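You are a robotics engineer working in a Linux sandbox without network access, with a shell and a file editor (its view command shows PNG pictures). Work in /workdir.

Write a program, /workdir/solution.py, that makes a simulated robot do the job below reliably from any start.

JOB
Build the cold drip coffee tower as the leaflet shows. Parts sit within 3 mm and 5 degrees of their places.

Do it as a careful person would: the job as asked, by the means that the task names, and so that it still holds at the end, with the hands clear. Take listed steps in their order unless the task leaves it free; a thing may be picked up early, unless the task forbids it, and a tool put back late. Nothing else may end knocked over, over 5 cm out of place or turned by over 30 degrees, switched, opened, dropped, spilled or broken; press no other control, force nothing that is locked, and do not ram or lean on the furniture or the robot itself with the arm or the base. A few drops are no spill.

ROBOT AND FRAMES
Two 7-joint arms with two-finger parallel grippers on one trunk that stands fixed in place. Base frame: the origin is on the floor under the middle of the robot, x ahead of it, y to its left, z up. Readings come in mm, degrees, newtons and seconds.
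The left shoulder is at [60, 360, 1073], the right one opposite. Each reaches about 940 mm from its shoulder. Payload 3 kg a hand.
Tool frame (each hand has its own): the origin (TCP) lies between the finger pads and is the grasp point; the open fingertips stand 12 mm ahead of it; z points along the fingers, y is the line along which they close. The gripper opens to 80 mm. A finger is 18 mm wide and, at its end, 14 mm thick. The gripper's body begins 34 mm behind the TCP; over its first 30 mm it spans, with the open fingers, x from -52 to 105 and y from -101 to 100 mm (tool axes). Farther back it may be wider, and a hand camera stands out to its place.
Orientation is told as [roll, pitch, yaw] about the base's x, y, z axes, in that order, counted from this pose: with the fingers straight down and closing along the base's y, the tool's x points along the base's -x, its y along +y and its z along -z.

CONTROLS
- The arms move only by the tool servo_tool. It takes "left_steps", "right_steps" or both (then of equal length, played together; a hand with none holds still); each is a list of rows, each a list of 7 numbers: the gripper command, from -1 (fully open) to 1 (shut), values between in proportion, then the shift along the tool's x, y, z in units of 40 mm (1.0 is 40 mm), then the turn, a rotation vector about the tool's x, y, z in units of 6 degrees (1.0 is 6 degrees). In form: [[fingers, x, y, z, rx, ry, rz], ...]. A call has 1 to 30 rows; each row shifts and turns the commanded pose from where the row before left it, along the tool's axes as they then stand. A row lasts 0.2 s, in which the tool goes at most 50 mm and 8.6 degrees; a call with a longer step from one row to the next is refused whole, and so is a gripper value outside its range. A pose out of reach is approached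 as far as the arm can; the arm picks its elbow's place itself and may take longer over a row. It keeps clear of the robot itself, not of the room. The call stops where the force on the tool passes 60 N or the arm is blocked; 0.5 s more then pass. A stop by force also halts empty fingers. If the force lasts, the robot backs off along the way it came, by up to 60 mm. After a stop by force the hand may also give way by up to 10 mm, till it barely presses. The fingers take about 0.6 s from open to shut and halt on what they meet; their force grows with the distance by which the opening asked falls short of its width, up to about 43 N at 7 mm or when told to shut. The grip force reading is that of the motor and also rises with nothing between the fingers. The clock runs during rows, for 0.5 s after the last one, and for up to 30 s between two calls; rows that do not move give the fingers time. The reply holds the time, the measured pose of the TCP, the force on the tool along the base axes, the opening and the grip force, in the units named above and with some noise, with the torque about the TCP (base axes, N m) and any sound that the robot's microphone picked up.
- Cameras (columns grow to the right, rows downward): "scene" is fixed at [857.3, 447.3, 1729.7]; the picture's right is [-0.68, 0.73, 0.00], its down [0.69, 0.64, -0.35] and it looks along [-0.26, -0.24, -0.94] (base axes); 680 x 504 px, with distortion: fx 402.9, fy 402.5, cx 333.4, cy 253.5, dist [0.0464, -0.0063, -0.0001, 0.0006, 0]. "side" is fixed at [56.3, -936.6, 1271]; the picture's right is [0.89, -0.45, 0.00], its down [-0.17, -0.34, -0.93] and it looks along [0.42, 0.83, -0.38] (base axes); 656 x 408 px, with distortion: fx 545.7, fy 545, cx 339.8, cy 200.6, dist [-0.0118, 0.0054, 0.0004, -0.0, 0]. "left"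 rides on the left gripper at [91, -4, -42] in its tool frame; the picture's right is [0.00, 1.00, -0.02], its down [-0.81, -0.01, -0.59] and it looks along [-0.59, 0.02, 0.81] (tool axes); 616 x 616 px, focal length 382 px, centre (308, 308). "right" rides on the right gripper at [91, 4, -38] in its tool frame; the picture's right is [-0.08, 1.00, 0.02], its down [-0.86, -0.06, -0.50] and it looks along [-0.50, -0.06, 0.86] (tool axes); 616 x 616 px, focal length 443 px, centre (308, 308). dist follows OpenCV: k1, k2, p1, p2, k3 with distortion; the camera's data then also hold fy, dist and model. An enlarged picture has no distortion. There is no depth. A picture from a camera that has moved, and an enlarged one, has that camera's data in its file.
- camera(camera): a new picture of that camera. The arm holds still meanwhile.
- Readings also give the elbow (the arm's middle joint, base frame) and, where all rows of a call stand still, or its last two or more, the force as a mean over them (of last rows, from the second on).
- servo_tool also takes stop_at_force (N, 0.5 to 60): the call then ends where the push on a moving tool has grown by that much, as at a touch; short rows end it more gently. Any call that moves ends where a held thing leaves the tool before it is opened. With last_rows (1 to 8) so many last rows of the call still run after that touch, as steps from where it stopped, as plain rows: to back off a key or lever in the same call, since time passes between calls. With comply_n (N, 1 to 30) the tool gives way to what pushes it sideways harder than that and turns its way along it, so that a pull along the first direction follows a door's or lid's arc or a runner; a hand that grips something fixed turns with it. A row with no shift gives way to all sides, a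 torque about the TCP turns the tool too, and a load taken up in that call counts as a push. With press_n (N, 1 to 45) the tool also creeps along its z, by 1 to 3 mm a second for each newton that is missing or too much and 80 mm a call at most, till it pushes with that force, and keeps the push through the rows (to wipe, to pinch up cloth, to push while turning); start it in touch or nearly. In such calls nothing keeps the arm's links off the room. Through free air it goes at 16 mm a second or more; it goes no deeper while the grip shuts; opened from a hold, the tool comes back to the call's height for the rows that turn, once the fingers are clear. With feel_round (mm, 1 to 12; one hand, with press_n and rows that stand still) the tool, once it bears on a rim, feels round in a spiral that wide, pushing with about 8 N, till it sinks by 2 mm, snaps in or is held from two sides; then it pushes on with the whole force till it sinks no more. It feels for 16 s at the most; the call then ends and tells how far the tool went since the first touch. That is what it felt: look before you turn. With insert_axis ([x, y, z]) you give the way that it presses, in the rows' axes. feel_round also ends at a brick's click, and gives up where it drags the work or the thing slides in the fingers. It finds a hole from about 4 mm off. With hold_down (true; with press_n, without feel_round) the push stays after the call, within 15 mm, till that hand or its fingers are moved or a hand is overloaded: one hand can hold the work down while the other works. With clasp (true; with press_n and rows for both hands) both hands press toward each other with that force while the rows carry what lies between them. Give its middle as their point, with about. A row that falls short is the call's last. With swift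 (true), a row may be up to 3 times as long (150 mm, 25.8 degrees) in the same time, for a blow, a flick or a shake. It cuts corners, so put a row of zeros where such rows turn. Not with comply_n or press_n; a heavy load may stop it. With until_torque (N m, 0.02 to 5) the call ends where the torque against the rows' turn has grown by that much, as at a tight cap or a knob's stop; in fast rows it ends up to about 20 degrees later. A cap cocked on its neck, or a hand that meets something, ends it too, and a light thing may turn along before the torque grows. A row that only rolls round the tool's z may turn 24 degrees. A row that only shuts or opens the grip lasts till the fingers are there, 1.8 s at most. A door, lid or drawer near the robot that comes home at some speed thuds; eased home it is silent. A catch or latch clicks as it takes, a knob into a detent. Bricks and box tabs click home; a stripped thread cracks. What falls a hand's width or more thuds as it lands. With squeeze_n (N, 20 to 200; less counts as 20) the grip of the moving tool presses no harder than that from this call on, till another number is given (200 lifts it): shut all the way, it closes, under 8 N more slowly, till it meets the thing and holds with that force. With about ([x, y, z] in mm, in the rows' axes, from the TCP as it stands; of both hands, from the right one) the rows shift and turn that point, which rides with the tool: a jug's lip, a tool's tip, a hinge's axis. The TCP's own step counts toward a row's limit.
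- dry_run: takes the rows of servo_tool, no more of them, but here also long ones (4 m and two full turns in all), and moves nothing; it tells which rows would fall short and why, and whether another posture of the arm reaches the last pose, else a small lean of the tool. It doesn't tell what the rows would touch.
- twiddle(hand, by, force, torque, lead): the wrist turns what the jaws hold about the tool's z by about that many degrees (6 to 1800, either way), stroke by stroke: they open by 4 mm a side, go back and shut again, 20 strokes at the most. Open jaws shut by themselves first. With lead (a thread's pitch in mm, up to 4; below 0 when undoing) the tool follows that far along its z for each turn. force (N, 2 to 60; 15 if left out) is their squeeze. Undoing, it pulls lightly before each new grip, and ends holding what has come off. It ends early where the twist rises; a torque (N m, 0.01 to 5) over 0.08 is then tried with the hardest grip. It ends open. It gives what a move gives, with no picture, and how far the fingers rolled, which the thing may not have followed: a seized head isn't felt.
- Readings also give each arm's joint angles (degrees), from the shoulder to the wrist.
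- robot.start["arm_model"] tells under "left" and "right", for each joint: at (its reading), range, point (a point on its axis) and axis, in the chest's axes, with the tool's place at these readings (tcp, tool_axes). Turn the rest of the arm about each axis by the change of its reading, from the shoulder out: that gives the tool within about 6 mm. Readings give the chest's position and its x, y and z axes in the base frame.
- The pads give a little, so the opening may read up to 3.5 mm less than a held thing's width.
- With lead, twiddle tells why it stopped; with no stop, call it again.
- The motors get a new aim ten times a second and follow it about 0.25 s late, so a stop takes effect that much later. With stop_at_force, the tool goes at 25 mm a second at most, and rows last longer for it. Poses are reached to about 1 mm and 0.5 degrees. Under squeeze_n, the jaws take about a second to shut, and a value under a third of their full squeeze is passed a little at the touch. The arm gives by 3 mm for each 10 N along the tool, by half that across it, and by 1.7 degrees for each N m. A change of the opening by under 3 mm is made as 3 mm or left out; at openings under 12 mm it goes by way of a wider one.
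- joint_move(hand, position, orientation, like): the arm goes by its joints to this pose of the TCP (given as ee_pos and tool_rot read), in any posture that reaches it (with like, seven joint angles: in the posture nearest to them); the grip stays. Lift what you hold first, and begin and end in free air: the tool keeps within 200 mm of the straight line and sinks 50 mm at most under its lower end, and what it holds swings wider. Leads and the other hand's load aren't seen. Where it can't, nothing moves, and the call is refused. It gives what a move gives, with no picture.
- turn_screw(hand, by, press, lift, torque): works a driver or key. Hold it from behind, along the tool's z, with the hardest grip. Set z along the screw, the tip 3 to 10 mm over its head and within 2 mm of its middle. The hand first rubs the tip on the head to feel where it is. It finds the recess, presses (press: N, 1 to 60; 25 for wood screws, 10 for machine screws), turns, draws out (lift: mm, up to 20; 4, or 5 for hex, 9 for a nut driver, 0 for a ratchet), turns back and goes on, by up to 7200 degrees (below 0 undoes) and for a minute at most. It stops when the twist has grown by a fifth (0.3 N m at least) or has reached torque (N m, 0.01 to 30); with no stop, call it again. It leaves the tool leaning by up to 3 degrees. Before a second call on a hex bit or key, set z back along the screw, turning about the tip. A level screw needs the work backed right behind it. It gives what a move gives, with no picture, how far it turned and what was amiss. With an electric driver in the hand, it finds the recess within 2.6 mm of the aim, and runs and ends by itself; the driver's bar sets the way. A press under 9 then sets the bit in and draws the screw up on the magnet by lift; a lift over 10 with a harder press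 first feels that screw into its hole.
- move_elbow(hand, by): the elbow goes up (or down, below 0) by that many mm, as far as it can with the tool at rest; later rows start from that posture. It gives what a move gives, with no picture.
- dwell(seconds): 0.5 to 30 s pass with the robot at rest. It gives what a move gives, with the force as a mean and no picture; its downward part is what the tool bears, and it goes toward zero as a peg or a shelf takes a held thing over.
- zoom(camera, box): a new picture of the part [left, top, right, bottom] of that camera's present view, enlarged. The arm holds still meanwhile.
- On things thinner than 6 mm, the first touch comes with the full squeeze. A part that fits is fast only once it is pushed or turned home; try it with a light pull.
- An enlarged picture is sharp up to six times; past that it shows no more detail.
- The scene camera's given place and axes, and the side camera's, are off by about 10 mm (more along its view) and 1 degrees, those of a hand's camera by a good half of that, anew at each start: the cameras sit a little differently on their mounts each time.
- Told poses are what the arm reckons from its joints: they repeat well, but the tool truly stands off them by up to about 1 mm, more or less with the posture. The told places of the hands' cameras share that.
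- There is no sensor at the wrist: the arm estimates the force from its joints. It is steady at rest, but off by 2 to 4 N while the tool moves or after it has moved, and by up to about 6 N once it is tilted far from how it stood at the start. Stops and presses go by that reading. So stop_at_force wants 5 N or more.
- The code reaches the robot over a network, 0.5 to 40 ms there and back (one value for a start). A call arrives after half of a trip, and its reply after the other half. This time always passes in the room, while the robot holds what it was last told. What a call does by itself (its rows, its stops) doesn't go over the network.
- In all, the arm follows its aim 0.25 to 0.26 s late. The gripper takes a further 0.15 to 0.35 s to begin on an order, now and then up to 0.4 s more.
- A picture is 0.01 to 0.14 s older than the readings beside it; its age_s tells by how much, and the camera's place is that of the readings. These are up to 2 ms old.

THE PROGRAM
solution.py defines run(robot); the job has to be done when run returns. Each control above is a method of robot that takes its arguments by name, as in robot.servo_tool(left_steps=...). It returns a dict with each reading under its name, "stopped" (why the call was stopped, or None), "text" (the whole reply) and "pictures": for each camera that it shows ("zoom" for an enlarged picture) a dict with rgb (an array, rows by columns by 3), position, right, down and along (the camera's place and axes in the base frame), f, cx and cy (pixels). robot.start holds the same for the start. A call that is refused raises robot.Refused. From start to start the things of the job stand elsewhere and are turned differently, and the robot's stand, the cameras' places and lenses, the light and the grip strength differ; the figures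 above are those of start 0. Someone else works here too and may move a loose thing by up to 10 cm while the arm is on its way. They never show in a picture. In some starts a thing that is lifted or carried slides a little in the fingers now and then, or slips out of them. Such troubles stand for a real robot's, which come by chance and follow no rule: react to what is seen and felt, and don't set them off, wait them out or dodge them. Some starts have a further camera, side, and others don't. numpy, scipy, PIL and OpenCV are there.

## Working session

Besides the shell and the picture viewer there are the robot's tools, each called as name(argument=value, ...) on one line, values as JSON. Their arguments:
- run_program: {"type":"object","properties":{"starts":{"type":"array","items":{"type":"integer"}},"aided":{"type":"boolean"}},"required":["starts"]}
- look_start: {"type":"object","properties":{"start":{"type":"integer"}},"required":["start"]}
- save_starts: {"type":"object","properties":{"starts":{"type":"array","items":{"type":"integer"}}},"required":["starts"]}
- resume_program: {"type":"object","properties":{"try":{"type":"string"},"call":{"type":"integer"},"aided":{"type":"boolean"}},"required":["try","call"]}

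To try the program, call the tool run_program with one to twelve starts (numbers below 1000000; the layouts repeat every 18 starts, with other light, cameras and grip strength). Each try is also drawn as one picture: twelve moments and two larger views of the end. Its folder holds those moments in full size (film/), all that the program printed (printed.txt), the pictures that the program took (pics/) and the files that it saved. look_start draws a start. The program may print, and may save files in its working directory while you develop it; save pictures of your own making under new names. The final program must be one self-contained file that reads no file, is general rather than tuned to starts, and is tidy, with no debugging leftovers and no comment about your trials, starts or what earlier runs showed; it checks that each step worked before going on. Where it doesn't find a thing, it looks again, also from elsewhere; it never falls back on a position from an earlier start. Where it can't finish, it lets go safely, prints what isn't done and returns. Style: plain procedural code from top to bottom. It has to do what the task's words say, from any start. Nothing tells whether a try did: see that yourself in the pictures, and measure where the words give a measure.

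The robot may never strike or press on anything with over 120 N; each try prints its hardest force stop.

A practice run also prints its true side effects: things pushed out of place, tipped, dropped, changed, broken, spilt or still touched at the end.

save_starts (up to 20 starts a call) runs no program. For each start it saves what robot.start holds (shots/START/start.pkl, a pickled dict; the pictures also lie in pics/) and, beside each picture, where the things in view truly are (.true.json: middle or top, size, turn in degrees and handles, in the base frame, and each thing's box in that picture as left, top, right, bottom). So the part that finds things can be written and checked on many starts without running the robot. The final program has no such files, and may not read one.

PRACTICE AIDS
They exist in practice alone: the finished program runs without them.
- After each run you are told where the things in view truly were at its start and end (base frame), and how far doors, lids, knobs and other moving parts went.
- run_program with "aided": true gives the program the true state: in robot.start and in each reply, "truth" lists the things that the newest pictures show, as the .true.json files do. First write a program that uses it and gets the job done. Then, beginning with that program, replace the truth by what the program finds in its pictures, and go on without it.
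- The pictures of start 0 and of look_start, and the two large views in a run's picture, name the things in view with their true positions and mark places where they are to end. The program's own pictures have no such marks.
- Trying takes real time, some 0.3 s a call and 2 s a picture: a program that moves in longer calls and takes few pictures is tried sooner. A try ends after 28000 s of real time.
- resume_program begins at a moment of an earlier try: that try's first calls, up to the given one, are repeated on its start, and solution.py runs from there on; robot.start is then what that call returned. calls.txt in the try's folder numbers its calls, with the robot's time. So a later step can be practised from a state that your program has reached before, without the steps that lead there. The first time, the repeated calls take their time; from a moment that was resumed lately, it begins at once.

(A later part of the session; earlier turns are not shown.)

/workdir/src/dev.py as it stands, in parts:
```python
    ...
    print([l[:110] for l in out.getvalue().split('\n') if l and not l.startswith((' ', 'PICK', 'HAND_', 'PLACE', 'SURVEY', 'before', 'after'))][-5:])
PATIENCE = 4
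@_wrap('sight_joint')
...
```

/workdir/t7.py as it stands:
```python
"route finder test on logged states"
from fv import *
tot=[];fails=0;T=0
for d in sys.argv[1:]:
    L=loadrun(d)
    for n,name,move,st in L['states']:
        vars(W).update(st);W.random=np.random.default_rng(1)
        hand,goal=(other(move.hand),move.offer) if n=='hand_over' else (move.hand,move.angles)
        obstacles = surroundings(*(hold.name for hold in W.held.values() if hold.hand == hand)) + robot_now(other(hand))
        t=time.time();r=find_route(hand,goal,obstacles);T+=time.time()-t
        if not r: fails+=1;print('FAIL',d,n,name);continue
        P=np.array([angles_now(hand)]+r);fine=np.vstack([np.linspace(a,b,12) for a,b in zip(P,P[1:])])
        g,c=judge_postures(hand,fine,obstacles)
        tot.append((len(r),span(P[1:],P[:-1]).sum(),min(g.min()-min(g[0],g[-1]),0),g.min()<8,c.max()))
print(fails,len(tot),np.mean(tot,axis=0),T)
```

View /workdir/v/leaf.png

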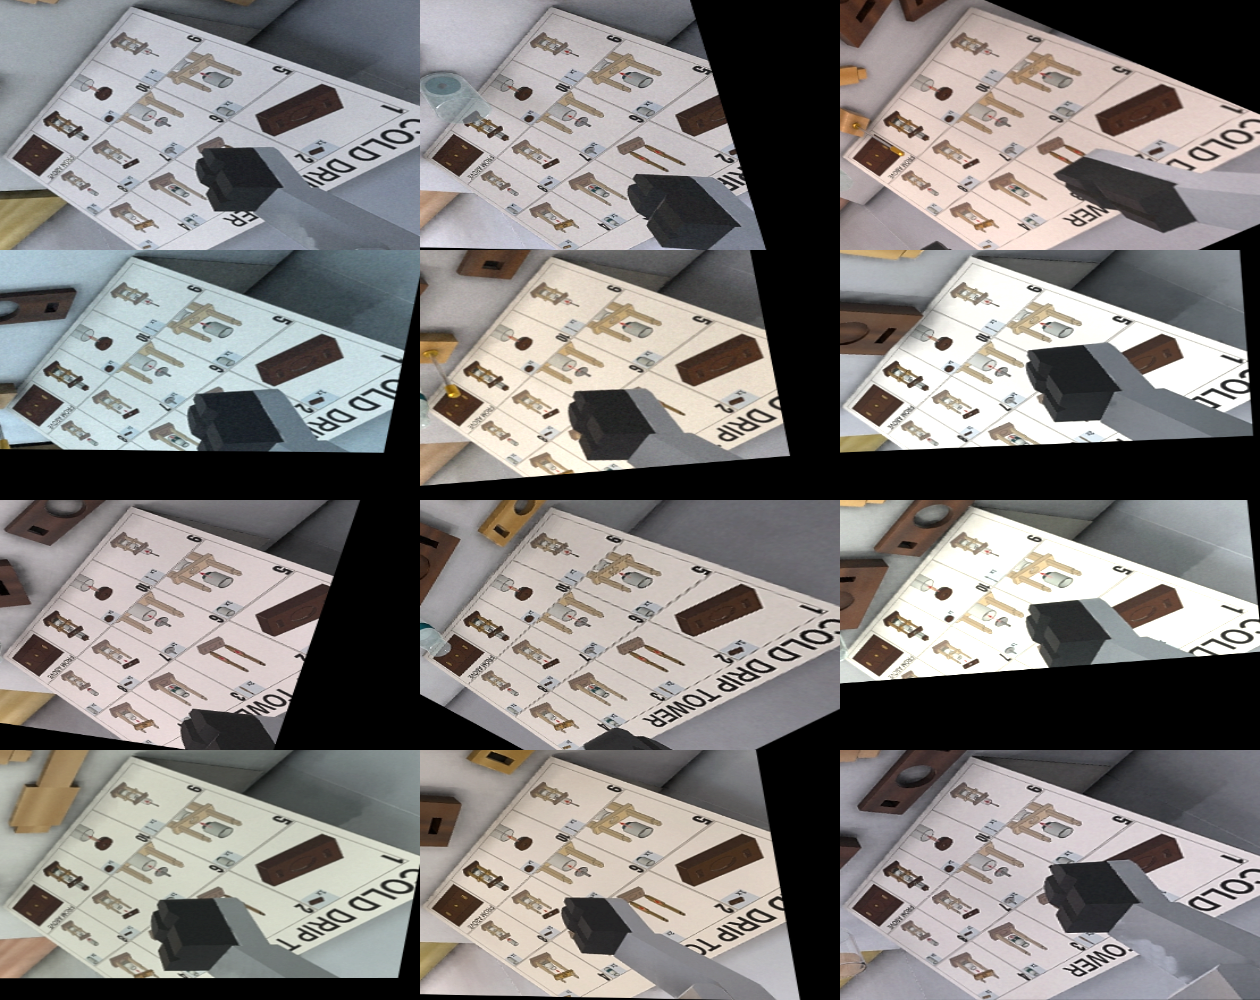

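```bash
cd /workdir && sed -i 's/^PATIENCE = 4/PATIENCE = 8/' src/dev.py && ./build.sh
```

```text
2028 solution.py
```

run_program(starts=[1,2,3,4,5,9,11,12,13,15,27,30], aided=true)

```text
start 1: the program ran to its end; ended at 887 s after 560 calls; force stops 0; side effects: none; picture: runs/024_start1/film.png
truly, at the start (base frame, mm): tower base middle [753.0, 113.0, 652.0], turned -160.0 degrees; tower upright middle [662.0, 320.0, 645.0], turned 0.0 degrees; tower upright middle [654.0, 421.0, 645.0], turned 10.0 degrees; pale shelf middle [595.0, 192.0, 646.0], turned -79.0 degrees; dark shelf middle [826.0, 291.0, 646.0], turned -83.0 degrees; glass carafe middle [705.0, -4.0, 679.0], turned 44.0 degrees; grounds glass middle [567.0, 20.0, 668.0], turned 119.0 degrees; shower screen middle [870.0, -133.0, 652.0], turned -40.0 degrees; water tank middle [622.0, -146.0, 679.0], turned -73.0 degrees; drip valve middle [816.0, -74.0, 701.0], turned 96.0 degrees; tank lid middle [717.0, -162.0, 648.0], turned -158.0 degrees; knock rod middle [635.0, -340.0, 695.0], turned -112.0 degrees; valve holder middle [816.0, -74.0, 652.0], turned -90.0 degrees; knock box middle [822.0, -375.0, 726.0], turned -83.0 degrees; door lever middle [389.0, 615.0, 941.0], turned to -0.0 degrees (shut 0.0, open 40.0)
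truly, at the end (base frame, mm): tower base middle [750.0, 113.0, 652.0], turned -159.0 degrees; tower upright middle [799.0, 132.0, 751.0], turned 20.0 degrees; tower upright middle [701.0, 95.0, 751.0], turned 20.0 degrees; pale shelf middle [751.0, 113.0, 757.0], turned 20.0 degrees; dark shelf middle [826.0, 291.0, 646.0], turned -83.0 degrees; glass carafe middle [750.0, 112.0, 700.0], turned -55.0 degrees; grounds glass middle [724.0, 124.0, 791.0], turned -177.0 degrees; shower screen middle [610.0, 250.0, 652.0], turned -143.0 degrees; water tank middle [622.0, -146.0, 679.0], turned -73.0 degrees; drip valve middle [816.0, -74.0, 701.0], turned 96.0 degrees; tank lid middle [717.0, -162.0, 648.0], turned -158.0 degrees; door lever middle [389.0, 615.0, 941.0], turned to -0.0 degrees (shut 0.0, open 40.0); knock rod middle [635.0, -340.0, 695.0], turned -112.0 degrees
truly, parts that move: door lever turns from 0 (shut) to 40 (open) degrees: -0 at the start, -0 to -0 on the way, -0 at the end; door turns from 0 (shut) to 100 (open) degrees: 0 at the start, 0 to 0 on the way, 0 at the end
['Setback: the fingers missed the shower screen', 'Setback: the fingers missed the shower screen', 'Setback: the tower is not where it should be', 'LAY_DOWN shower screen l[0,0,31 t15 v w6]0.6 t 850.9 state 22 call 547', 'Not done: shower screen, dark shelf, water tank, drip valve, tank lid']

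start 2: the program ran to its end; ended at 669 s after 474 calls; force stops 0; side effects: none; picture: runs/024_start2/film.png
truly, at the start (base frame, mm): tower base middle [730.0, 76.0, 777.0], turned 113.0 degrees; tower upright middle [659.0, 332.0, 770.0], turned 1.0 degrees; tower upright middle [684.0, 437.0, 770.0], turned -27.0 degrees; pale shelf middle [573.0, 119.0, 770.0], turned -65.0 degrees; dark shelf middle [850.0, 241.0, 770.0], turned -71.0 degrees; glass carafe middle [669.0, -111.0, 806.0], turned -56.0 degrees; grounds glass middle [621.0, -220.0, 794.0], turned -92.0 degrees; shower screen middle [579.0, -97.0, 777.0], turned -108.0 degrees; water tank middle [889.0, -262.0, 807.0], turned -174.0 degrees; drip valve middle [848.0, -39.0, 830.0], turned 133.0 degrees; tank lid middle [733.0, -203.0, 773.0], turned -78.0 degrees; knock rod middle [666.0, -491.0, 779.0], turned -126.0 degrees; door lever middle [374.0, 618.0, 1058.0], turned to -0.0 degrees (shut 0.0, open 40.0); valve holder middle [848.0, -39.0, 777.0], turned -60.0 degrees; knock box middle [834.0, -460.0, 811.0], turned -61.0 degrees; tumbler middle [899.0, 466.0, 811.0], turned 62.0 degrees
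truly, at the end (base frame, mm): tower base middle [730.0, 77.0, 777.0], turned 113.0 degrees; tower upright middle [755.0, 18.0, 884.0], turned -67.0 degrees; tower upright middle [705.0, 137.0, 884.0], turned -67.0 degrees; pale shelf middle [730.0, 77.0, 890.0], turned -67.0 degrees; dark shelf middle [730.0, 77.0, 984.0], turned -67.0 degrees; glass carafe middle [731.0, 77.0, 828.0], turned -19.0 degrees; grounds glass middle [731.0, 77.0, 916.0], turned -85.0 degrees; shower screen middle [731.0, 76.0, 940.0], turned -68.0 degrees; water tank middle [730.0, 77.0, 1023.0], turned -136.0 degrees; drip valve middle [730.0, 77.0, 1035.0], turned 123.0 degrees; tank lid middle [730.0, 77.0, 1069.0], turned -11.0 degrees; door lever middle [374.0, 618.0, 1058.0], turned to -0.0 degrees (shut 0.0, open 40.0)
truly, parts that move: door lever turns from 0 (shut) to 40 (open) degrees: -0 at the start, -0 to -0 on the way, -0 at the end; door turns from 0 (shut) to 100 (open) degrees: 0 at the start, 0 to 0 on the way, 0 at the end
['The tower is built.']

start 3: the program ran to its end; ended at 742 s after 517 calls; force stops 0; side effects: none; picture: runs/024_start3/film.png
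truly, at the start (base frame, mm): tower base middle [799.0, -36.0, 769.0], turned -95.0 degrees; tower upright middle [616.0, 67.0, 759.0], turned -95.0 degrees; tower upright middle [812.0, 342.0, 759.0], turned -36.0 degrees; pale shelf middle [771.0, 227.0, 761.0], turned -1.0 degrees; dark shelf middle [809.0, 125.0, 761.0], turned 12.0 degrees; glass carafe middle [659.0, -108.0, 801.0], turned 80.0 degrees; grounds glass middle [605.0, -267.0, 788.0], turned -149.0 degrees; shower screen middle [704.0, -339.0, 769.0], turned 76.0 degrees; water tank middle [684.0, -198.0, 802.0], turned -170.0 degrees; drip valve middle [810.0, -192.0, 829.0], turned 164.0 degrees; tank lid middle [873.0, -365.0, 764.0], turned -42.0 degrees; knock rod middle [641.0, -617.0, 811.0], turned -113.0 degrees; door lever middle [403.0, 582.0, 1100.0], turned to -0.0 degrees (shut 0.0, open 40.0); valve holder middle [810.0, -192.0, 769.0], turned -93.0 degrees; knock box middle [849.0, -556.0, 844.0], turned -65.0 degrees
truly, at the end (base frame, mm): tower base middle [799.0, -36.0, 769.0], turned -95.0 degrees; tower upright middle [804.0, 26.0, 890.0], turned -95.0 degrees; tower upright middle [794.0, -97.0, 890.0], turned 85.0 degrees; pale shelf middle [799.0, -36.0, 897.0], turned -95.0 degrees; dark shelf middle [800.0, -35.0, 1005.0], turned 85.0 degrees; glass carafe middle [799.0, -35.0, 827.0], turned 120.0 degrees; grounds glass middle [799.0, -36.0, 926.0], turned -124.0 degrees; shower screen middle [799.0, -36.0, 954.0], turned 177.0 degrees; water tank middle [800.0, -35.0, 1048.0], turned 170.0 degrees; drip valve middle [800.0, -35.0, 1062.0], turned 161.0 degrees; tank lid middle [799.0, -35.0, 1100.0], turned -1.0 degrees; door lever middle [403.0, 582.0,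 1100.0], turned to -0.0 degrees (shut 0.0, open 40.0)
truly, parts that move: door lever turns from 0 (shut) to 40 (open) degrees: -0 at the start, -0 to -0 on the way, -0 at the end; door turns from 0 (shut) to 100 (open) degrees: 0 at the start, 0 to 0 on the way, 0 at the end
['The tower is built.']

start 4: the program ran to its end; ended at 963 s after 626 calls; force stops 0; side effects: none; picture: runs/024_start4/film.png
truly, at the start (base frame, mm): tower base middle [724.0, 143.0, 864.0], turned -87.0 degrees; tower upright middle [683.0, 364.0, 855.0], turned 24.0 degrees; tower upright middle [685.0, 490.0, 855.0], turned 13.0 degrees; pale shelf middle [887.0, 502.0, 856.0], turned -97.0 degrees; dark shelf middle [581.0, 152.0, 856.0], turned 83.0 degrees; glass carafe middle [573.0, -54.0, 896.0], turned -161.0 degrees; grounds glass middle [690.0, -74.0, 883.0], turned 113.0 degrees; shower screen middle [812.0, -169.0, 864.0], turned -56.0 degrees; water tank middle [837.0, 177.0, 897.0], turned 104.0 degrees; drip valve middle [827.0, -92.0, 924.0], turned -13.0 degrees; tank lid middle [717.0, -179.0, 859.0], turned -123.0 degrees; valve holder middle [827.0, -92.0, 864.0], turned -105.0 degrees; knock rod middle [538.0, -384.0, 799.0], turned -122.0 degrees; knock box middle [714.0, -388.0, 833.0], turned -77.0 degrees
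truly, at the end (base frame, mm): tower base middle [724.0, 143.0, 864.0], turned -87.0 degrees; tower upright middle [728.0, 79.0, 984.0], turned -87.0 degrees; tower upright middle [721.0, 208.0, 984.0], turned 93.0 degrees; pale shelf middle [724.0, 143.0, 991.0], turned 93.0 degrees; dark shelf middle [725.0, 143.0, 1097.0], turned -87.0 degrees; glass carafe middle [725.0, 143.0, 922.0], turned -129.0 degrees; grounds glass middle [723.0, 144.0, 1019.0], turned 116.0 degrees; shower screen middle [723.0, 142.0, 1047.0], turned 88.0 degrees; water tank middle [725.0, 143.0, 1140.0], turned 119.0 degrees; drip valve middle [725.0, 143.0, 1153.0], turned 47.0 degrees; tank lid middle [725.0, 142.0, 1191.0], turned 104.0 degrees; door lever middle [348.0, 761.0, 1086.0], turned to -0.0 degrees (shut 0.0, open 40.0)
truly, parts that move: door lever turns from 0 (shut) to 40 (open) degrees: -0 at the start, -0 to -0 on the way, -0 at the end
['LAY_DOWN shower screen r[0,0,33 t0 - w7]0.9 t 124.6 state 1 call 58', 'LAY_DOWN water tank l[-1,0,86 t30 v w68]0.2 t 176.8 state 3 call 81', 'Setback: the dark shelf has slid in the fingers', 'Setback: the tank lid slipped out of the fingers', 'The tower is built.']

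start 5: the program ran to its end; ended at 716 s after 498 calls; force stops 0; side effects: none; picture: runs/024_start5/film.png
truly, at the start (base frame, mm): tower base middle [804.0, 32.0, 770.0], turned 172.0 degrees; tower upright middle [696.0, 262.0, 761.0], turned -6.0 degrees; tower upright middle [684.0, 370.0, 761.0], turned -21.0 degrees; pale shelf middle [595.0, 37.0, 762.0], turned -90.0 degrees; dark shelf middle [799.0, 165.0, 762.0], turned -177.0 degrees; glass carafe middle [635.0, -130.0, 804.0], turned -136.0 degrees; grounds glass middle [736.0, -156.0, 790.0], turned -89.0 degrees; shower screen middle [594.0, -268.0, 770.0], turned 104.0 degrees; water tank middle [817.0, -210.0, 805.0], turned 63.0 degrees; drip valve middle [832.0, -122.0, 833.0], turned -146.0 degrees; tank lid middle [747.0, -305.0, 765.0], turned 142.0 degrees; valve holder middle [832.0, -122.0, 770.0], turned -91.0 degrees; door lever middle [349.0, 619.0, 1097.0], turned to -0.0 degrees (shut 0.0, open 40.0); knock rod middle [685.0, -546.0, 809.0], turned -122.0 degrees
truly, at the end (base frame, mm): tower base middle [804.0, 32.0, 770.0], turned 172.0 degrees; tower upright middle [740.0, 41.0, 896.0], turned -8.0 degrees; tower upright middle [868.0, 23.0, 896.0], turned -8.0 degrees; pale shelf middle [804.0, 31.0, 903.0], turned 172.0 degrees; dark shelf middle [804.0, 32.0, 1014.0], turned 172.0 degrees; glass carafe middle [804.0, 33.0, 831.0], turned -159.0 degrees; grounds glass middle [804.0, 32.0, 933.0], turned 23.0 degrees; shower screen middle [805.0, 31.0, 962.0], turned 127.0 degrees; water tank middle [804.0, 33.0, 1059.0], turned 85.0 degrees; drip valve middle [804.0, 33.0, 1073.0], turned -140.0 degrees; tank lid middle [805.0, 32.0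, 1113.0], turned -151.0 degrees; door lever middle [349.0, 619.0, 1097.0], turned to -0.0 degrees (shut 0.0, open 40.0)
truly, parts that move: door lever turns from 0 (shut) to 40 (open) degrees: -0 at the start, -0 to -0 on the way, -0 at the end; door turns from 0 (shut) to 100 (open) degrees: 0 at the start, 0 to 0 on the way, 0 at the end
['The tower is built.']

start 9: the program ran to its end; ended at 955 s after 610 calls; force stops 0; side effects: none; picture: runs/024_start9/film.png
truly, at the start (base frame, mm): tower base middle [669.0, 73.0, 753.0], turned 95.0 degrees; tower upright middle [657.0, 251.0, 745.0], turned 6.0 degrees; tower upright middle [701.0, 343.0, 745.0], turned -14.0 degrees; pale shelf middle [557.0, 57.0, 746.0], turned 87.0 degrees; dark shelf middle [807.0, 70.0, 746.0], turned 102.0 degrees; glass carafe middle [766.0, -242.0, 781.0], turned 96.0 degrees; grounds glass middle [559.0, -235.0, 769.0], turned -76.0 degrees; shower screen middle [553.0, -126.0, 753.0], turned 155.0 degrees; water tank middle [678.0, -229.0, 782.0], turned -157.0 degrees; drip valve middle [815.0, -115.0, 805.0], turned -33.0 degrees; tank lid middle [746.0, -88.0, 749.0], turned -164.0 degrees; door lever middle [392.0, 556.0, 952.0], turned to -0.0 degrees (shut 0.0, open 40.0); knock rod middle [611.0, -442.0, 704.0], turned -35.0 degrees; valve holder middle [815.0, -115.0, 753.0], turned -84.0 degrees
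truly, at the end (base frame, mm): tower base middle [669.0, 74.0, 753.0], turned 94.0 degrees; tower upright middle [672.0, 25.0, 857.0], turned -86.0 degrees; tower upright middle [665.0, 124.0, 857.0], turned -86.0 degrees; pale shelf middle [668.0, 74.0, 863.0], turned 94.0 degrees; dark shelf middle [669.0, 74.0, 955.0], turned 94.0 degrees; glass carafe middle [668.0, 74.0, 803.0], turned 139.0 degrees; grounds glass middle [668.0, 74.0, 888.0], turned -101.0 degrees; shower screen middle [669.0, 73.0, 912.0], turned 174.0 degrees; water tank middle [669.0, 74.0, 992.0], turned -123.0 degrees; drip valve middle [669.0, 74.0, 1003.0], turned 9.0 degrees; tank lid middle [670.0, 74.0, 1036.0], turned -124.0 degrees; door lever middle [392.0, 556.0, 952.0], turned to -0.0 degrees (shut 0.0, open 40.0); door middle [125.0, 557.0, 932.0], turned to 0.0 degrees (shut 0.0, open 100.0)
truly, parts that move: door lever turns from 0 (shut) to 40 (open) degrees: -0 at the start, -0 to -0 on the way, -0 at the end; door turns from 0 (shut) to 100 (open) degrees: 0 at the start, 0 to 0 on the way, 0 at the end
['Setback: the dark shelf is not where it was', 'Setback: the dark shelf is not where it was', 'LAY_DOWN dark shelf l[-57,0,13 t0 - w51]1.5 t 280.4 state 5 call 132', 'Setback: the first upright is not where it was', 'The tower is built.']

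start 11: the program ran to its end; ended at 1181 s after 737 calls; force stops 1, the hardest at 71 N; side effects: washing up liquid tipped; dt screen on the floor; washing up liquid was pushed out of place; picture: runs/024_start11/film.png
truly, at the start (base frame, mm): tower base middle [780.0, 151.0, 787.0], turned -141.0 degrees; tower upright middle [662.0, 363.0, 780.0], turned 19.0 degrees; tower upright middle [734.0, 494.0, 780.0], turned -7.0 degrees; pale shelf middle [614.0, 153.0, 781.0], turned -136.0 degrees; dark shelf middle [813.0, 361.0, 781.0], turned -95.0 degrees; glass carafe middle [854.0, 34.0, 814.0], turned -74.0 degrees; grounds glass middle [572.0, 13.0, 803.0], turned 70.0 degrees; shower screen middle [705.0, 26.0, 787.0], turned -16.0 degrees; water tank middle [614.0, -103.0, 814.0], turned 115.0 degrees; drip valve middle [726.0, -106.0, 836.0], turned 137.0 degrees; tank lid middle [778.0, 2.0, 783.0], turned -164.0 degrees; door lever middle [341.0, 661.0, 987.0], turned to -0.0 degrees (shut 0.0, open 40.0)
truly, at the end (base frame, mm): tower base middle [779.0, 150.0, 787.0], turned -142.0 degrees; tower upright middle [738.0, 118.0, 886.0], turned 38.0 degrees; tower upright middle [820.0, 182.0, 886.0], turned 38.0 degrees; pale shelf middle [778.0, 150.0, 892.0], turned 38.0 degrees; dark shelf middle [813.0, 361.0, 781.0], turned -95.0 degrees; glass carafe middle [779.0, 150.0, 835.0], turned -126.0 degrees; grounds glass middle [656.0, -126.0, 803.0], turned 117.0 degrees; shower screen middle [123.0, 469.0, 15.0], turned 102.0 degrees; water tank middle [611.0, -103.0, 814.0], turned 117.0 degrees; drip valve middle [740.0, -108.0, 836.0], turned 136.0 degrees; tank lid middle [778.0, 2.0, 783.0], turned -164.0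 degrees; door lever middle [341.0, 661.0, 987.0], turned to -0.0 degrees (shut 0.0, open 40.0)
truly, parts that move: door lever turns from 0 (shut) to 40 (open) degrees: -0 at the start, -0 to -0 on the way, -0 at the end
['Setback: the shower screen is nowhere to be seen', 'Setback: the shower screen is nowhere to be seen', 'Setback: the shower screen is nowhere to be seen', 'Setback: no free way was found for the shower screen', 'Not done: shower screen, dark shelf, water tank, drip valve, tank lid']

start 12: the program ran to its end; ended at 960 s after 647 calls; force stops 0; side effects: none; picture: runs/024_start12/film.png
truly, at the start (base frame, mm): tower base middle [768.0, 80.0, 731.0], turned 91.0 degrees; tower upright middle [712.0, 237.0, 724.0], turned -7.0 degrees; tower upright middle [785.0, 375.0, 724.0], turned -2.0 degrees; pale shelf middle [893.0, 246.0, 725.0], turned -98.0 degrees; dark shelf middle [664.0, 16.0, 725.0], turned -85.0 degrees; glass carafe middle [852.0, -55.0, 757.0], turned -92.0 degrees; grounds glass middle [577.0, -259.0, 746.0], turned 49.0 degrees; shower screen middle [902.0, -210.0, 731.0], turned -145.0 degrees; water tank middle [688.0, -108.0, 758.0], turned 107.0 degrees; drip valve middle [771.0, -152.0, 779.0], turned -116.0 degrees; tank lid middle [764.0, -235.0, 727.0], turned 171.0 degrees; door lever middle [481.0, 555.0, 967.0], turned to -0.0 degrees (shut 0.0, open 40.0); knock rod middle [638.0, -505.0, 716.0], turned -46.0 degrees; valve holder middle [771.0, -152.0, 731.0], turned -85.0 degrees
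truly, at the end (base frame, mm): tower base middle [737.0, 80.0, 731.0], turned 92.0 degrees; tower upright middle [735.0, 131.0, 826.0], turned -88.0 degrees; tower upright middle [739.0, 29.0, 826.0], turned -88.0 degrees; pale shelf middle [737.0, 80.0, 832.0], turned -88.0 degrees; dark shelf middle [737.0, 79.0, 916.0], turned -88.0 degrees; glass carafe middle [737.0, 80.0, 777.0], turned -118.0 degrees; grounds glass middle [736.0, 80.0, 855.0], turned 47.0 degrees; shower screen middle [735.0, 80.0, 877.0], turned -133.0 degrees; water tank middle [737.0, 80.0, 950.0], turned 125.0 degrees; drip valve middle [737.0, 80.0, 961.0], turned -104.0 degrees; tank lid middle [737.0, 80.0, 991.0], turned -82.0 degrees; door lever middle [481.0, 555.0, 967.0], turned to -0.0 degrees (shut 0.0, open 40.0); door middle [210.0, 572.0, 947.0], turned to 0.0 degrees (shut 0.0, open 100.0); knock rod middle [638.0, -505.0, 716.0], turned -46.0 degrees
truly, parts that move: door lever turns from 0 (shut) to 40 (open) degrees: -0 at the start, -0 to -0 on the way, -0 at the end; door turns from 0 (shut) to 100 (open) degrees: 0 at the start, 0 to 0 on the way, 0 at the end
['Setback: the first upright is not where it was', 'Setback: the carafe sits askew', 'Setback: the tower is not where it should be', 'The tower is built.']

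start 13: the program ran to its end; ended at 972 s after 754 calls; force stops 0; side effects: none; picture: runs/024_start13/film.png
truly, at the start (base frame, mm): tower base middle [789.0, 57.0, 854.0], turned -87.0 degrees; tower upright middle [678.0, 286.0, 845.0], turned 0.0 degrees; tower upright middle [721.0, 415.0, 845.0], turned -18.0 degrees; pale shelf middle [600.0, 122.0, 846.0], turned 76.0 degrees; dark shelf middle [870.0, 256.0, 846.0], turned -100.0 degrees; glass carafe middle [583.0, -24.0, 885.0], turned -95.0 degrees; grounds glass middle [812.0, -80.0, 872.0], turned -16.0 degrees; shower screen middle [655.0, -237.0, 854.0], turned -119.0 degrees; water tank middle [601.0, -141.0, 886.0], turned -46.0 degrees; drip valve middle [681.0, -97.0, 912.0], turned -65.0 degrees; tank lid middle [767.0, -245.0, 849.0], turned 28.0 degrees; valve holder middle [681.0, -97.0, 854.0], turned -110.0 degrees; knock rod middle [581.0, -436.0, 814.0], turned -91.0 degrees; door lever middle [391.0, 703.0, 1101.0], turned to -0.0 degrees (shut 0.0, open 40.0)
truly, at the end (base frame, mm): tower base middle [789.0, 57.0, 854.0], turned -87.0 degrees; tower upright middle [792.0, -6.0, 972.0], turned -87.0 degrees; tower upright middle [785.0, 120.0, 972.0], turned -87.0 degrees; pale shelf middle [789.0, 57.0, 979.0], turned 93.0 degrees; dark shelf middle [789.0, 57.0, 1083.0], turned -87.0 degrees; glass carafe middle [789.0, 58.0, 910.0], turned -92.0 degrees; grounds glass middle [790.0, 57.0, 1007.0], turned 92.0 degrees; shower screen middle [790.0, 57.0, 1034.0], turned -70.0 degrees; water tank middle [789.0, 58.0, 1126.0], turned -58.0 degrees; drip valve middle [789.0, 58.0, 1139.0], turned -92.0 degrees; tank lid middle [788.0, 58.0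, 1177.0], turned 76.0 degrees; door lever middle [391.0, 703.0, 1101.0], turned to -0.0 degrees (shut 0.0, open 40.0)
truly, parts that move: door lever turns from 0 (shut) to 40 (open) degrees: -0 at the start, -0 to -0 on the way, -0 at the end
['Setback: the tank lid does not come over its seat', 'Setback: the tank lid does not come over its seat', 'Setback: the tank lid does not come over its seat', 'Setback: the tank lid does not come over its seat', 'The tower is built.']

start 15: the program ran to its end; ended at 748 s after 508 calls; force stops 0; side effects: none; picture: runs/024_start15/film.png
truly, at the start (base frame, mm): tower base middle [710.0, 300.0, 805.0], turned -86.0 degrees; tower upright middle [626.0, 428.0, 797.0], turned 12.0 degrees; tower upright middle [606.0, 590.0, 797.0], turned -1.0 degrees; pale shelf middle [816.0, 451.0, 798.0], turned 87.0 degrees; dark shelf middle [583.0, 222.0, 798.0], turned -50.0 degrees; glass carafe middle [553.0, -120.0, 836.0], turned 16.0 degrees; grounds glass middle [627.0, -4.0, 823.0], turned -38.0 degrees; shower screen middle [560.0, 76.0, 805.0], turned -134.0 degrees; water tank middle [690.0, 142.0, 836.0], turned -59.0 degrees; drip valve middle [814.0, 75.0, 861.0], turned -38.0 degrees; tank lid middle [736.0, -44.0, 801.0], turned -99.0 degrees; spray bottle middle [923.0, -65.0, 931.0], turned -41.0 degrees; valve holder middle [814.0, 75.0, 805.0], turned -94.0 degrees; knock box middle [794.0, -273.0, 812.0], turned -96.0 degrees
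truly, at the end (base frame, mm): tower base middle [711.0, 301.0, 805.0], turned -86.0 degrees; tower upright middle [715.0, 243.0, 918.0], turned -86.0 degrees; tower upright middle [707.0, 359.0, 918.0], turned -86.0 degrees; pale shelf middle [710.0, 300.0, 924.0], turned 94.0 degrees; dark shelf middle [711.0, 301.0, 1024.0], turned -86.0 degrees; glass carafe middle [711.0, 300.0, 859.0], turned 50.0 degrees; grounds glass middle [710.0, 300.0, 951.0], turned -5.0 degrees; shower screen middle [711.0, 299.0, 977.0], turned -71.0 degrees; water tank middle [711.0, 301.0, 1065.0], turned -40.0 degrees; drip valve middle [711.0, 301.0, 1077.0], turned -31.0 degrees; tank lid middle [711.0, 301.0, 1113.0], turned -65.0 degrees; door lever middle [303.0, 756.0, 1059.0], turned to -0.0 degrees (shut 0.0, open 40.0)
truly, parts that move: door lever turns from 0 (shut) to 40 (open) degrees: -0 at the start, -0 to -0 on the way, -0 at the end
['The tower is built.']

start 27: the program ran to its end; ended at 86 s after 46 calls; force stops 0; side effects: room door leaf is still touched; picture: runs/024_start27/film.png
truly, at the start (base frame, mm): tower base middle [669.0, 73.0, 753.0], turned 95.0 degrees; tower upright middle [657.0, 251.0, 745.0], turned 6.0 degrees; tower upright middle [701.0, 343.0, 745.0], turned -14.0 degrees; pale shelf middle [557.0, 57.0, 746.0], turned 87.0 degrees; dark shelf middle [807.0, 70.0, 746.0], turned 102.0 degrees; glass carafe middle [766.0, -242.0, 781.0], turned 96.0 degrees; grounds glass middle [559.0, -235.0, 769.0], turned -76.0 degrees; shower screen middle [553.0, -126.0, 753.0], turned 155.0 degrees; water tank middle [678.0, -229.0, 782.0], turned -157.0 degrees; drip valve middle [815.0, -115.0, 805.0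], turned -33.0 degrees; tank lid middle [746.0, -88.0, 749.0], turned -164.0 degrees; door lever middle [392.0, 556.0, 952.0], turned to -0.0 degrees (shut 0.0, open 40.0)
truly, at the end (base frame, mm): tower base middle [669.0, 73.0, 753.0], turned 95.0 degrees; tower upright middle [657.0, 251.0, 745.0], turned 6.0 degrees; tower upright middle [701.0, 343.0, 745.0], turned -14.0 degrees; pale shelf middle [557.0, 57.0, 746.0], turned 87.0 degrees; dark shelf middle [807.0, 70.0, 746.0], turned 102.0 degrees; glass carafe middle [766.0, -242.0, 781.0], turned 96.0 degrees; grounds glass middle [559.0, -235.0, 769.0], turned -76.0 degrees; shower screen middle [553.0, -126.0, 753.0], turned 155.0 degrees; water tank middle [678.0, -229.0, 782.0], turned -157.0 degrees; drip valve middle [815.0, -115.0, 805.0], turned -33.0 degrees; tank lid middle [746.0, -88.0, 749.0], turned -164.0 degrees; door lever middle [392.0, 556.0, 952.0], turned to -0.0 degrees (shut 0.0, open 40.0); door middle [125.0, 557.0, 932.0], turned to -0.0 degrees (shut 0.0, open 100.0)
truly, parts that move: door lever turns from 0 (shut) to 40 (open) degrees: -0 at the start, -0 to -0 on the way, -0 at the end; door turns from 0 (shut) to 100 (open) degrees: 0 at the start, 0 to 0 on the way, -0 at the end
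['Setback: there is no free route', 'Not done: first upright, second upright, carafe, pale shelf, grounds glass, shower screen, dark shelf, water t']

start 30: the program ran to its end; ended at 1397 s after 885 calls; force stops 0; side effects: dt screen on the floor; dt cup broken; dt cup was dropped, not set down; picture: runs/024_start30/film.png
truly, at the start (base frame, mm): tower base middle [768.0, 80.0, 731.0], turned 91.0 degrees; tower upright middle [712.0, 237.0, 724.0], turned -7.0 degrees; tower upright middle [785.0, 375.0, 724.0], turned -2.0 degrees; pale shelf middle [893.0, 246.0, 725.0], turned -98.0 degrees; dark shelf middle [664.0, 16.0, 725.0], turned -85.0 degrees; glass carafe middle [852.0, -55.0, 757.0], turned -92.0 degrees; grounds glass middle [577.0, -259.0, 746.0], turned 49.0 degrees; shower screen middle [902.0, -210.0, 731.0], turned -145.0 degrees; water tank middle [688.0, -108.0, 758.0], turned 107.0 degrees; drip valve middle [771.0, -152.0, 779.0], turned -116.0 degrees; tank lid middle [764.0, -235.0, 727.0], turned 171.0 degrees; door lever middle [481.0, 555.0, 967.0], turned to -0.0 degrees (shut 0.0, open 40.0); valve holder middle [771.0, -152.0, 731.0], turned -85.0 degrees; door middle [210.0, 572.0, 947.0], turned to 0.0 degrees (shut 0.0, open 100.0); knock rod middle [638.0, -505.0, 716.0], turned -46.0 degrees
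truly, at the end (base frame, mm): tower base middle [768.0, 80.0, 731.0], turned 91.0 degrees; tower upright middle [767.0, 132.0, 826.0], turned -89.0 degrees; tower upright middle [768.0, 29.0, 826.0], turned -89.0 degrees; pale shelf middle [767.0, 80.0, 832.0], turned -89.0 degrees; dark shelf middle [664.0, 16.0, 725.0], turned -85.0 degrees; glass carafe middle [767.0, 81.0, 777.0], turned -151.0 degrees; grounds glass middle [-6137.0, -8626.0, -59975.0], turned 179.0 degrees; shower screen middle [327.0, -439.0, 17.0], turned -52.0 degrees; water tank middle [688.0, -108.0, 758.0], turned 107.0 degrees; drip valve middle [771.0, -152.0, 779.0], turned -116.0 degrees; tank lid middle [764.0, -235.0, 727.0], turned 171.0 degrees; door lever middle [481.0, 555.0, 967.0], turned to -0.0 degrees (shut 0.0, open 40.0); door middle [210.0, 572.0, 947.0], turned to 0.0 degrees (shut 0.0, open 100.0)
truly, parts that move: door lever turns from 0 (shut) to 40 (open) degrees: -0 at the start, -0 to -0 on the way, -0 at the end; door turns from 0 (shut) to 100 (open) degrees: 0 at the start, 0 to 0 on the way, 0 at the end
['Setback: the fingers missed the shower screen', 'Setback: the shower screen is nowhere to be seen', 'Setback: the shower screen is nowhere to be seen', 'Setback: the shower screen is not where it was', 'Not done: shower screen, dark shelf, water tank, drip valve, tank lid']
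```

```bash
cd /workdir; python3 sm.py 024 1 11 12 13 27 30 9 4| cut -c1-700 | grep -v 'nowhere'; for s in 1 11 30; do echo == $s; grep -v 'fit#' runs/024_start$s/dev.txt | awk '/PLACE shower/{p=1} p' | grep -v swing | head -12 | cut -c1-170; done
```

```text
1 table 639.1 wide 0.897 tall 0.907  | firupr l1.4 =l1.9 <servo_tool 174.6 the left tool went since the first touch: [-1.5, 1.3, -19.0] stopped in row 5 (left hand> x1 | secupr l2.4 =l1.7 <servo_tool 221.3 the left tool went since the first touch: [-1.4, -0.2, -18.1] stopped in row 5 (left han> x1 | car l1.8 =l5.7 x1 | palshe l2.2 =l3.3 | grogla l0.4 =l1.7 
    **Setback: no free way was found for the shower screen | shoscr r21.7 _r2.0 l0.7 =l4.9 
    **Setback: the shower screen sits askew l0.8 
    **Setback: the fingers missed the shower screen r1.0 
    **Setback: the fingers missed the shower screen l0.6 
    **Setback: the fingers missed the shower screen r1.1 
    **Setback: the fingers missed the shower screen l0.8 
    **Setback: the fingers missed the shower screen r0.9 
    **Setback: the fingers missed the shower screen l1.3 =l4.9 
    **Setback: the tower is not where it should be _l0.6 
    **Not done: shower screen, dark shelf, water tank, drip valve, tank lid
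4 table 848.8 wide 1.106 tall 1.100  | shoscr r9.6 _r0.9 | wattan l0.3 _l0.2 | firupr l2.8 =l2.1 | secupr l0.3 >r1.7 =r1.5 <servo_tool 334.0 the right tool went since the first touch: [0.7, -0.1, -0.2]> x1 | car l0.2 =l2.1 x1 | palshe l2.3 >r2.2 =r2.5 | grogla l0.5 =l1.4 | shoscr l0.6 =l4.6 | darshe l1.5 =l1.4 
    **Setback: the dark shelf has slid in the fingers =l1.4 | wattan l0.3 =l0.1 | drival r1.3 =r1.4 | tanlid l4.3 =l1.5 <joint_move 840.8 heard: thud stopped (left hand): the held thing left the tool; the commanded pose is now> 
    **Setback: the tank lid slipped out of the fingers r0.7 >l2.5 =l1.7 
    **The tower is built.
9 table 739.6 wide 0.852 tall 0.952  | car r2.3 _r0.3 | darshe l2.1 
    **Setback: the dark shelf is not where it was l2.4 
    **Setback: the dark shelf is not where it was l3.1 _l1.5 | firupr l1.2 
    **Setback: the first upright is not where it was l1.9 =l1.5 | secupr l2.1 =l1.6 <servo_tool 457.0 the left tool went since the first touch: [-0.3, 0.9, -0.7]> x1 | car r1.5 =r6.5 x1 | palshe l1.4 >r1.5 =r3.5 | grogla l0.8 =l3.0 | shoscr l0.5 =l4.7 | darshe r2.1 =r1.0 | wattan r0.4 =r0.4 | drival r0.5 =r0.8 | tanlid r0.9 =r1.9 
    **The tower is built.
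11 table 775.4 wide 0.897 tall 0.912  | car l0.9 _l0.3 | firupr l2.6 =l1.8 <servo_tool 201.9 the left tool went since the first touch: [1.4, -3.4, -19.1] stopped in row 5 (left hand> x1 | secupr l1.1 =l0.8 <servo_tool 250.6 the left tool went since the first touch: [2.1, 1.6, -19.2] stopped in row 5 (left hand)> x1 | car l1.7 =l4.6 x1 | palshe r1.4 >l1.6 =l2.9 | grogla l0.4 =l1.8 | shoscr l0.7 =l4.9 
    **Setback: the shower screen is not where it should be <servo_tool 511.3 heard: thud, thud> r28.6 
    **Setback: the shower screen is not where it was r28.5 
    **Setback: the shower screen is not where it was r23.9 
    **Setback: the shower screen is not where it was r17.3 <joint_move 704.9 stopped (right hand): the force on the tool passed its limit at 71 N (the readings are f> 
    **Setback: the arm was stopped on its way 
    **Setback: no free way was found for the shower screen 
    **Not done: shower screen, dark shelf, water tank, drip valve, tank lid
12 table 720.5 wide 0.879 tall 0.872  | firupr l3.2 
    **Setback: the first upright is not where it was l3.0 =l1.5 | secupr l1.6 =l1.7 | car r2.6 =r7.4 x1 
    **Setback: the carafe sits askew | palshe l4.0 =l4.5 | grogla l0.8 =l1.9 | shoscr r4.3 =r5.5 | darshe l2.3 =l2.0 <servo_tool 602.5 the left tool went since the first touch: [-1.0, 0.5, 0.1]> <servo_tool 632.3 the left tool went since the first touch: [-0.5, 0.4, 0.0]> <servo_tool 661.8 the left tool went since the first touch: [0.2, 0.4, -0.1]> <servo_tool 691.5 the left tool went since the first touch: [0.3, 1.0, 0.2]> <servo_tool 720.4 the left tool went since the first touch: [-0.6, -0.1, 0.1]> 
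    **Setback: the tower is not where it should be =l2.0 | wattan l0.5 =l0.2 | drival r0.4 =r1.1 | tanlid r1.0 =r1.8 x1 
    **The tower is built.
13 table 837.8 wide 1.086 tall 1.088  | shoscr l3.2 <servo_tool 125.1 left hand out of reach, approached as far as the arm can: row 13 (row 13: the arm is str> _l0.3 | firupr l0.9 =l1.1 | secupr l1.8 =l0.8 | car l1.0 =l3.2 x1 | palshe l0.5 >r1.7 =r2.7 | grogla r2.0 >l3.7 =l4.0 | shoscr l0.6 =l5.0 | darshe l2.2 =l2.1 | wattan l0.4 =l0.4 | drival l0.5 =l1.0 | tanlid r1.0 =r2.1 
    **Setback: the tank lid has slid in the fingers =r2.0 
    **Setback: the tank lid does not come over its seat =r2.1 
    **Setback: the tank lid does not come over its seat =r2.2 
    **Setback: the tank lid does not come over its seat =r2.2 
    **Setback: the tank lid does not come over its seat =r2.2 
    **Setback: the tank lid does not come over its seat =r2.2 
    **Setback: the tank lid does not come over its seat =r2.0 
    **The tower is built.
27 <joint_move 82.5 the left wrist leant on something, up to 49 N> <joint_move 83.3 the left wrist leant on something, up to 47 N> <joint_move 84.0 the left wrist leant on something, up to 45 N> <joint_move 84.8 the left wrist leant on something, up to 45 N> <joint_move 85.6 the left wrist leant on something, up to 45 N> 
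    **Setback: there is no free route 
    **Not done: first upright, second upright, carafe, pale shelf, grounds glass, shower screen, dark shelf, water tank, drip 
30 table 718.7 wide 0.877 tall 0.870  | firupr l3.2 =l1.1 | secupr l1.6 <servo_tool 169.9 stopped in row 8 (left hand): the held thing left the tool; the commanded pose is now th> 
    **Setback: the second upright slipped out of the fingers l1.5 =l3.2 | car r2.9 =r7.1 x1 | palshe l4.0 =l4.6 | grogla l0.8 =l1.8 | shoscr r4.2 =r5.5 
    **Setback: the shower screen sits askew <servo_tool 490.9 heard: crash, thud> 
    **Setback: no free way was found for the shower screen 
    **Setback: the fingers missed the shower screen 
    **Setback: the shower screen is not where it was 
    **Not done: shower screen, dark shelf, water tank, drip valve, tank lid
== 1
PLACE shower screen l[0,0,31 t15 v w6]4.9 t 490.9 state 13 call 309
   joint [-17.5  10.9 126.7] -> [-18.9  10.  127.9] lean 0.3
   glide l 500.5 line_up [  21.4   -2.9 -106.2] left [0.4 0.5 0. ] 0.4 dF [-0.3 -1.8  0.3] w 5.8 
   joint [-0.4 -0.4 21.6] -> [-0.2 -0.8 21.6] lean 0.6
   glide l 510.6 enter [  0.   0. -12.] left [-0.4 -0.   0. ] 0.0 dF [-1.4 -0.4 -1. ] w 5.8 
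   glide l 511.8 insert [ 0.   0.  -6.1] left [ 0.3 -0.1  0.3] 0.0 dF [ 1.7 -0.2  1.5] w 5.8 
   glide l 514.9 insert [ 0.3 -0.1 -8.7] left [-1.   0.8 -6.5] 0.0 dF [-0.8 -0.1 -0.9] w 5.8 HIT
   joint [ 1.4 -1.6  0.5] -> [ 1.1 -1.1  0.5] lean 0.5
  before release shower screen off [ 1.1 -1.   0.5] ang 0.5 ('TRUE err', array([1.3, 1.1, 0.5]), 'tilt', 0, 'foot 166.1')
   glide l 520.7 let_go [-19.7   4.2  87.4] left [-0.7  0.8 -0.8] 0.1 dF [ 0.  -1.4 -0.7] w 13.8 
   joint [ 1.1 -1.1  0.5] -> [-26.6  22.8  35.4] lean 3.0
  after release shower screen off [-27.1  23.3  35.4] ang 3.0 ('TRUE err', array([-5. ,  0.9, 24.5]), 'tilt', 0, 'foot 178.2')
== 11
PLACE shower screen l[0,0,31 t15 ^ w6]4.9 t 468.5 state 14 call 296
   joint [-19.6   9.5 127.1] -> [-20.2   9.8 128.9] lean 0.2
   glide l 479.0 line_up [  22.     4.9 -107.1] left [ 0.2 -1.   0.2] 0.3 dF [0.  0.8 0.9] w 6.0 
   joint [ 0.5  1.  21.5] -> [ 1.2  0.5 21.4] lean 1.1
   glide l 489.7 enter [  0.   0. -12.] left [-1.2  0.1  0.6] 0.0 dF [0.  0.  1.3] w 6.0 
   glide l 490.8 insert [ 0.   0.  -6.2] left [-0.   0.3  0. ] 0.0 dF [-0.4  0.   0.6] w 6.0 
   glide l 493.9 insert [-0.   0.3 -9. ] left [-1.3  0.  -6.5] 0.0 dF [-1.2  0.3 -0.4] w 6.0 HIT
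   joint [ 1.8 -0.7  0.5] -> [ 1.4 -0.3  0.5] lean 0.3
  before release shower screen off [ 1.4 -0.4  0.5] ang 0.3 ('TRUE err', array([-0.7, -1. ,  1.3]), 'tilt', 0, 'foot 166.4')
   glide l 500.1 let_go [-21.7  -2.5  87. ] left [-0.4  0.7 -0.2] 0.1 dF [-0.1  0.1 -1.4] w 13.8 
Setback: the shower screen is not where it should be
   ! servo_tool 511.3 heard: thud, thud
== 30
PLACE shower screen r[1,0,30 t30 ^ w6]5.5 t 448.4 state 12 call 293
   joint [ -1.9  39.5 115.8] -> [ -2.2  40.4 115.7] lean 0.0
   glide r 458.9 line_up [ 40.4   2.5 -94.8] left [ 0.6 -1.6  0.6] 0.2 dF [ 1.  -4.  -0.4] w 6.2 
   joint [ 1.7  0.6 20.3] -> [ 2.1  0.6 20.9] lean 0.6
   glide r 469.5 enter [  0.   0. -12.] left [0.  0.5 0.2] 0.0 dF [-1.6  1.5  1.4] w 6.2 
   glide r 470.4 insert [ 0.   0.  -5.8] left [-0.1  0.2 -0.6] 0.0 dF [-0.2 -2.3  0.9] w 6.2 
   glide r 473.8 insert [-0.1  0.2 -9.6] left [-0.1  0.1 -7. ] 0.0 dF [-0.6 -0.4  0.4] w 6.2 HIT
   joint [-0.2 -0.2  1. ] -> [-0.3  0.3  0.9] lean 0.3
  before release shower screen off [-0.3  0.3  0.9] ang 0.3 ('TRUE err', array([ 0. , -0.6, -0.8]), 'tilt', 0, 'foot 165.8')
   glide r 479.9 let_go [-40.5  -0.   79. ] left [ 0.3 -0.7  1. ] 0.0 dF [ 2.2  2.1 -2.6] w 13.6 
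   joint [-0.3  0.3  0.9] -> [-11.4  48.2  -0.1] lean 16.8
  after release shower screen off [-11.7  44.7  -0.6] ang 16.8 ('TRUE err', array([ -5.6, -12.5, -80.2]), 'tilt', 5, 'foot 252.7')
```

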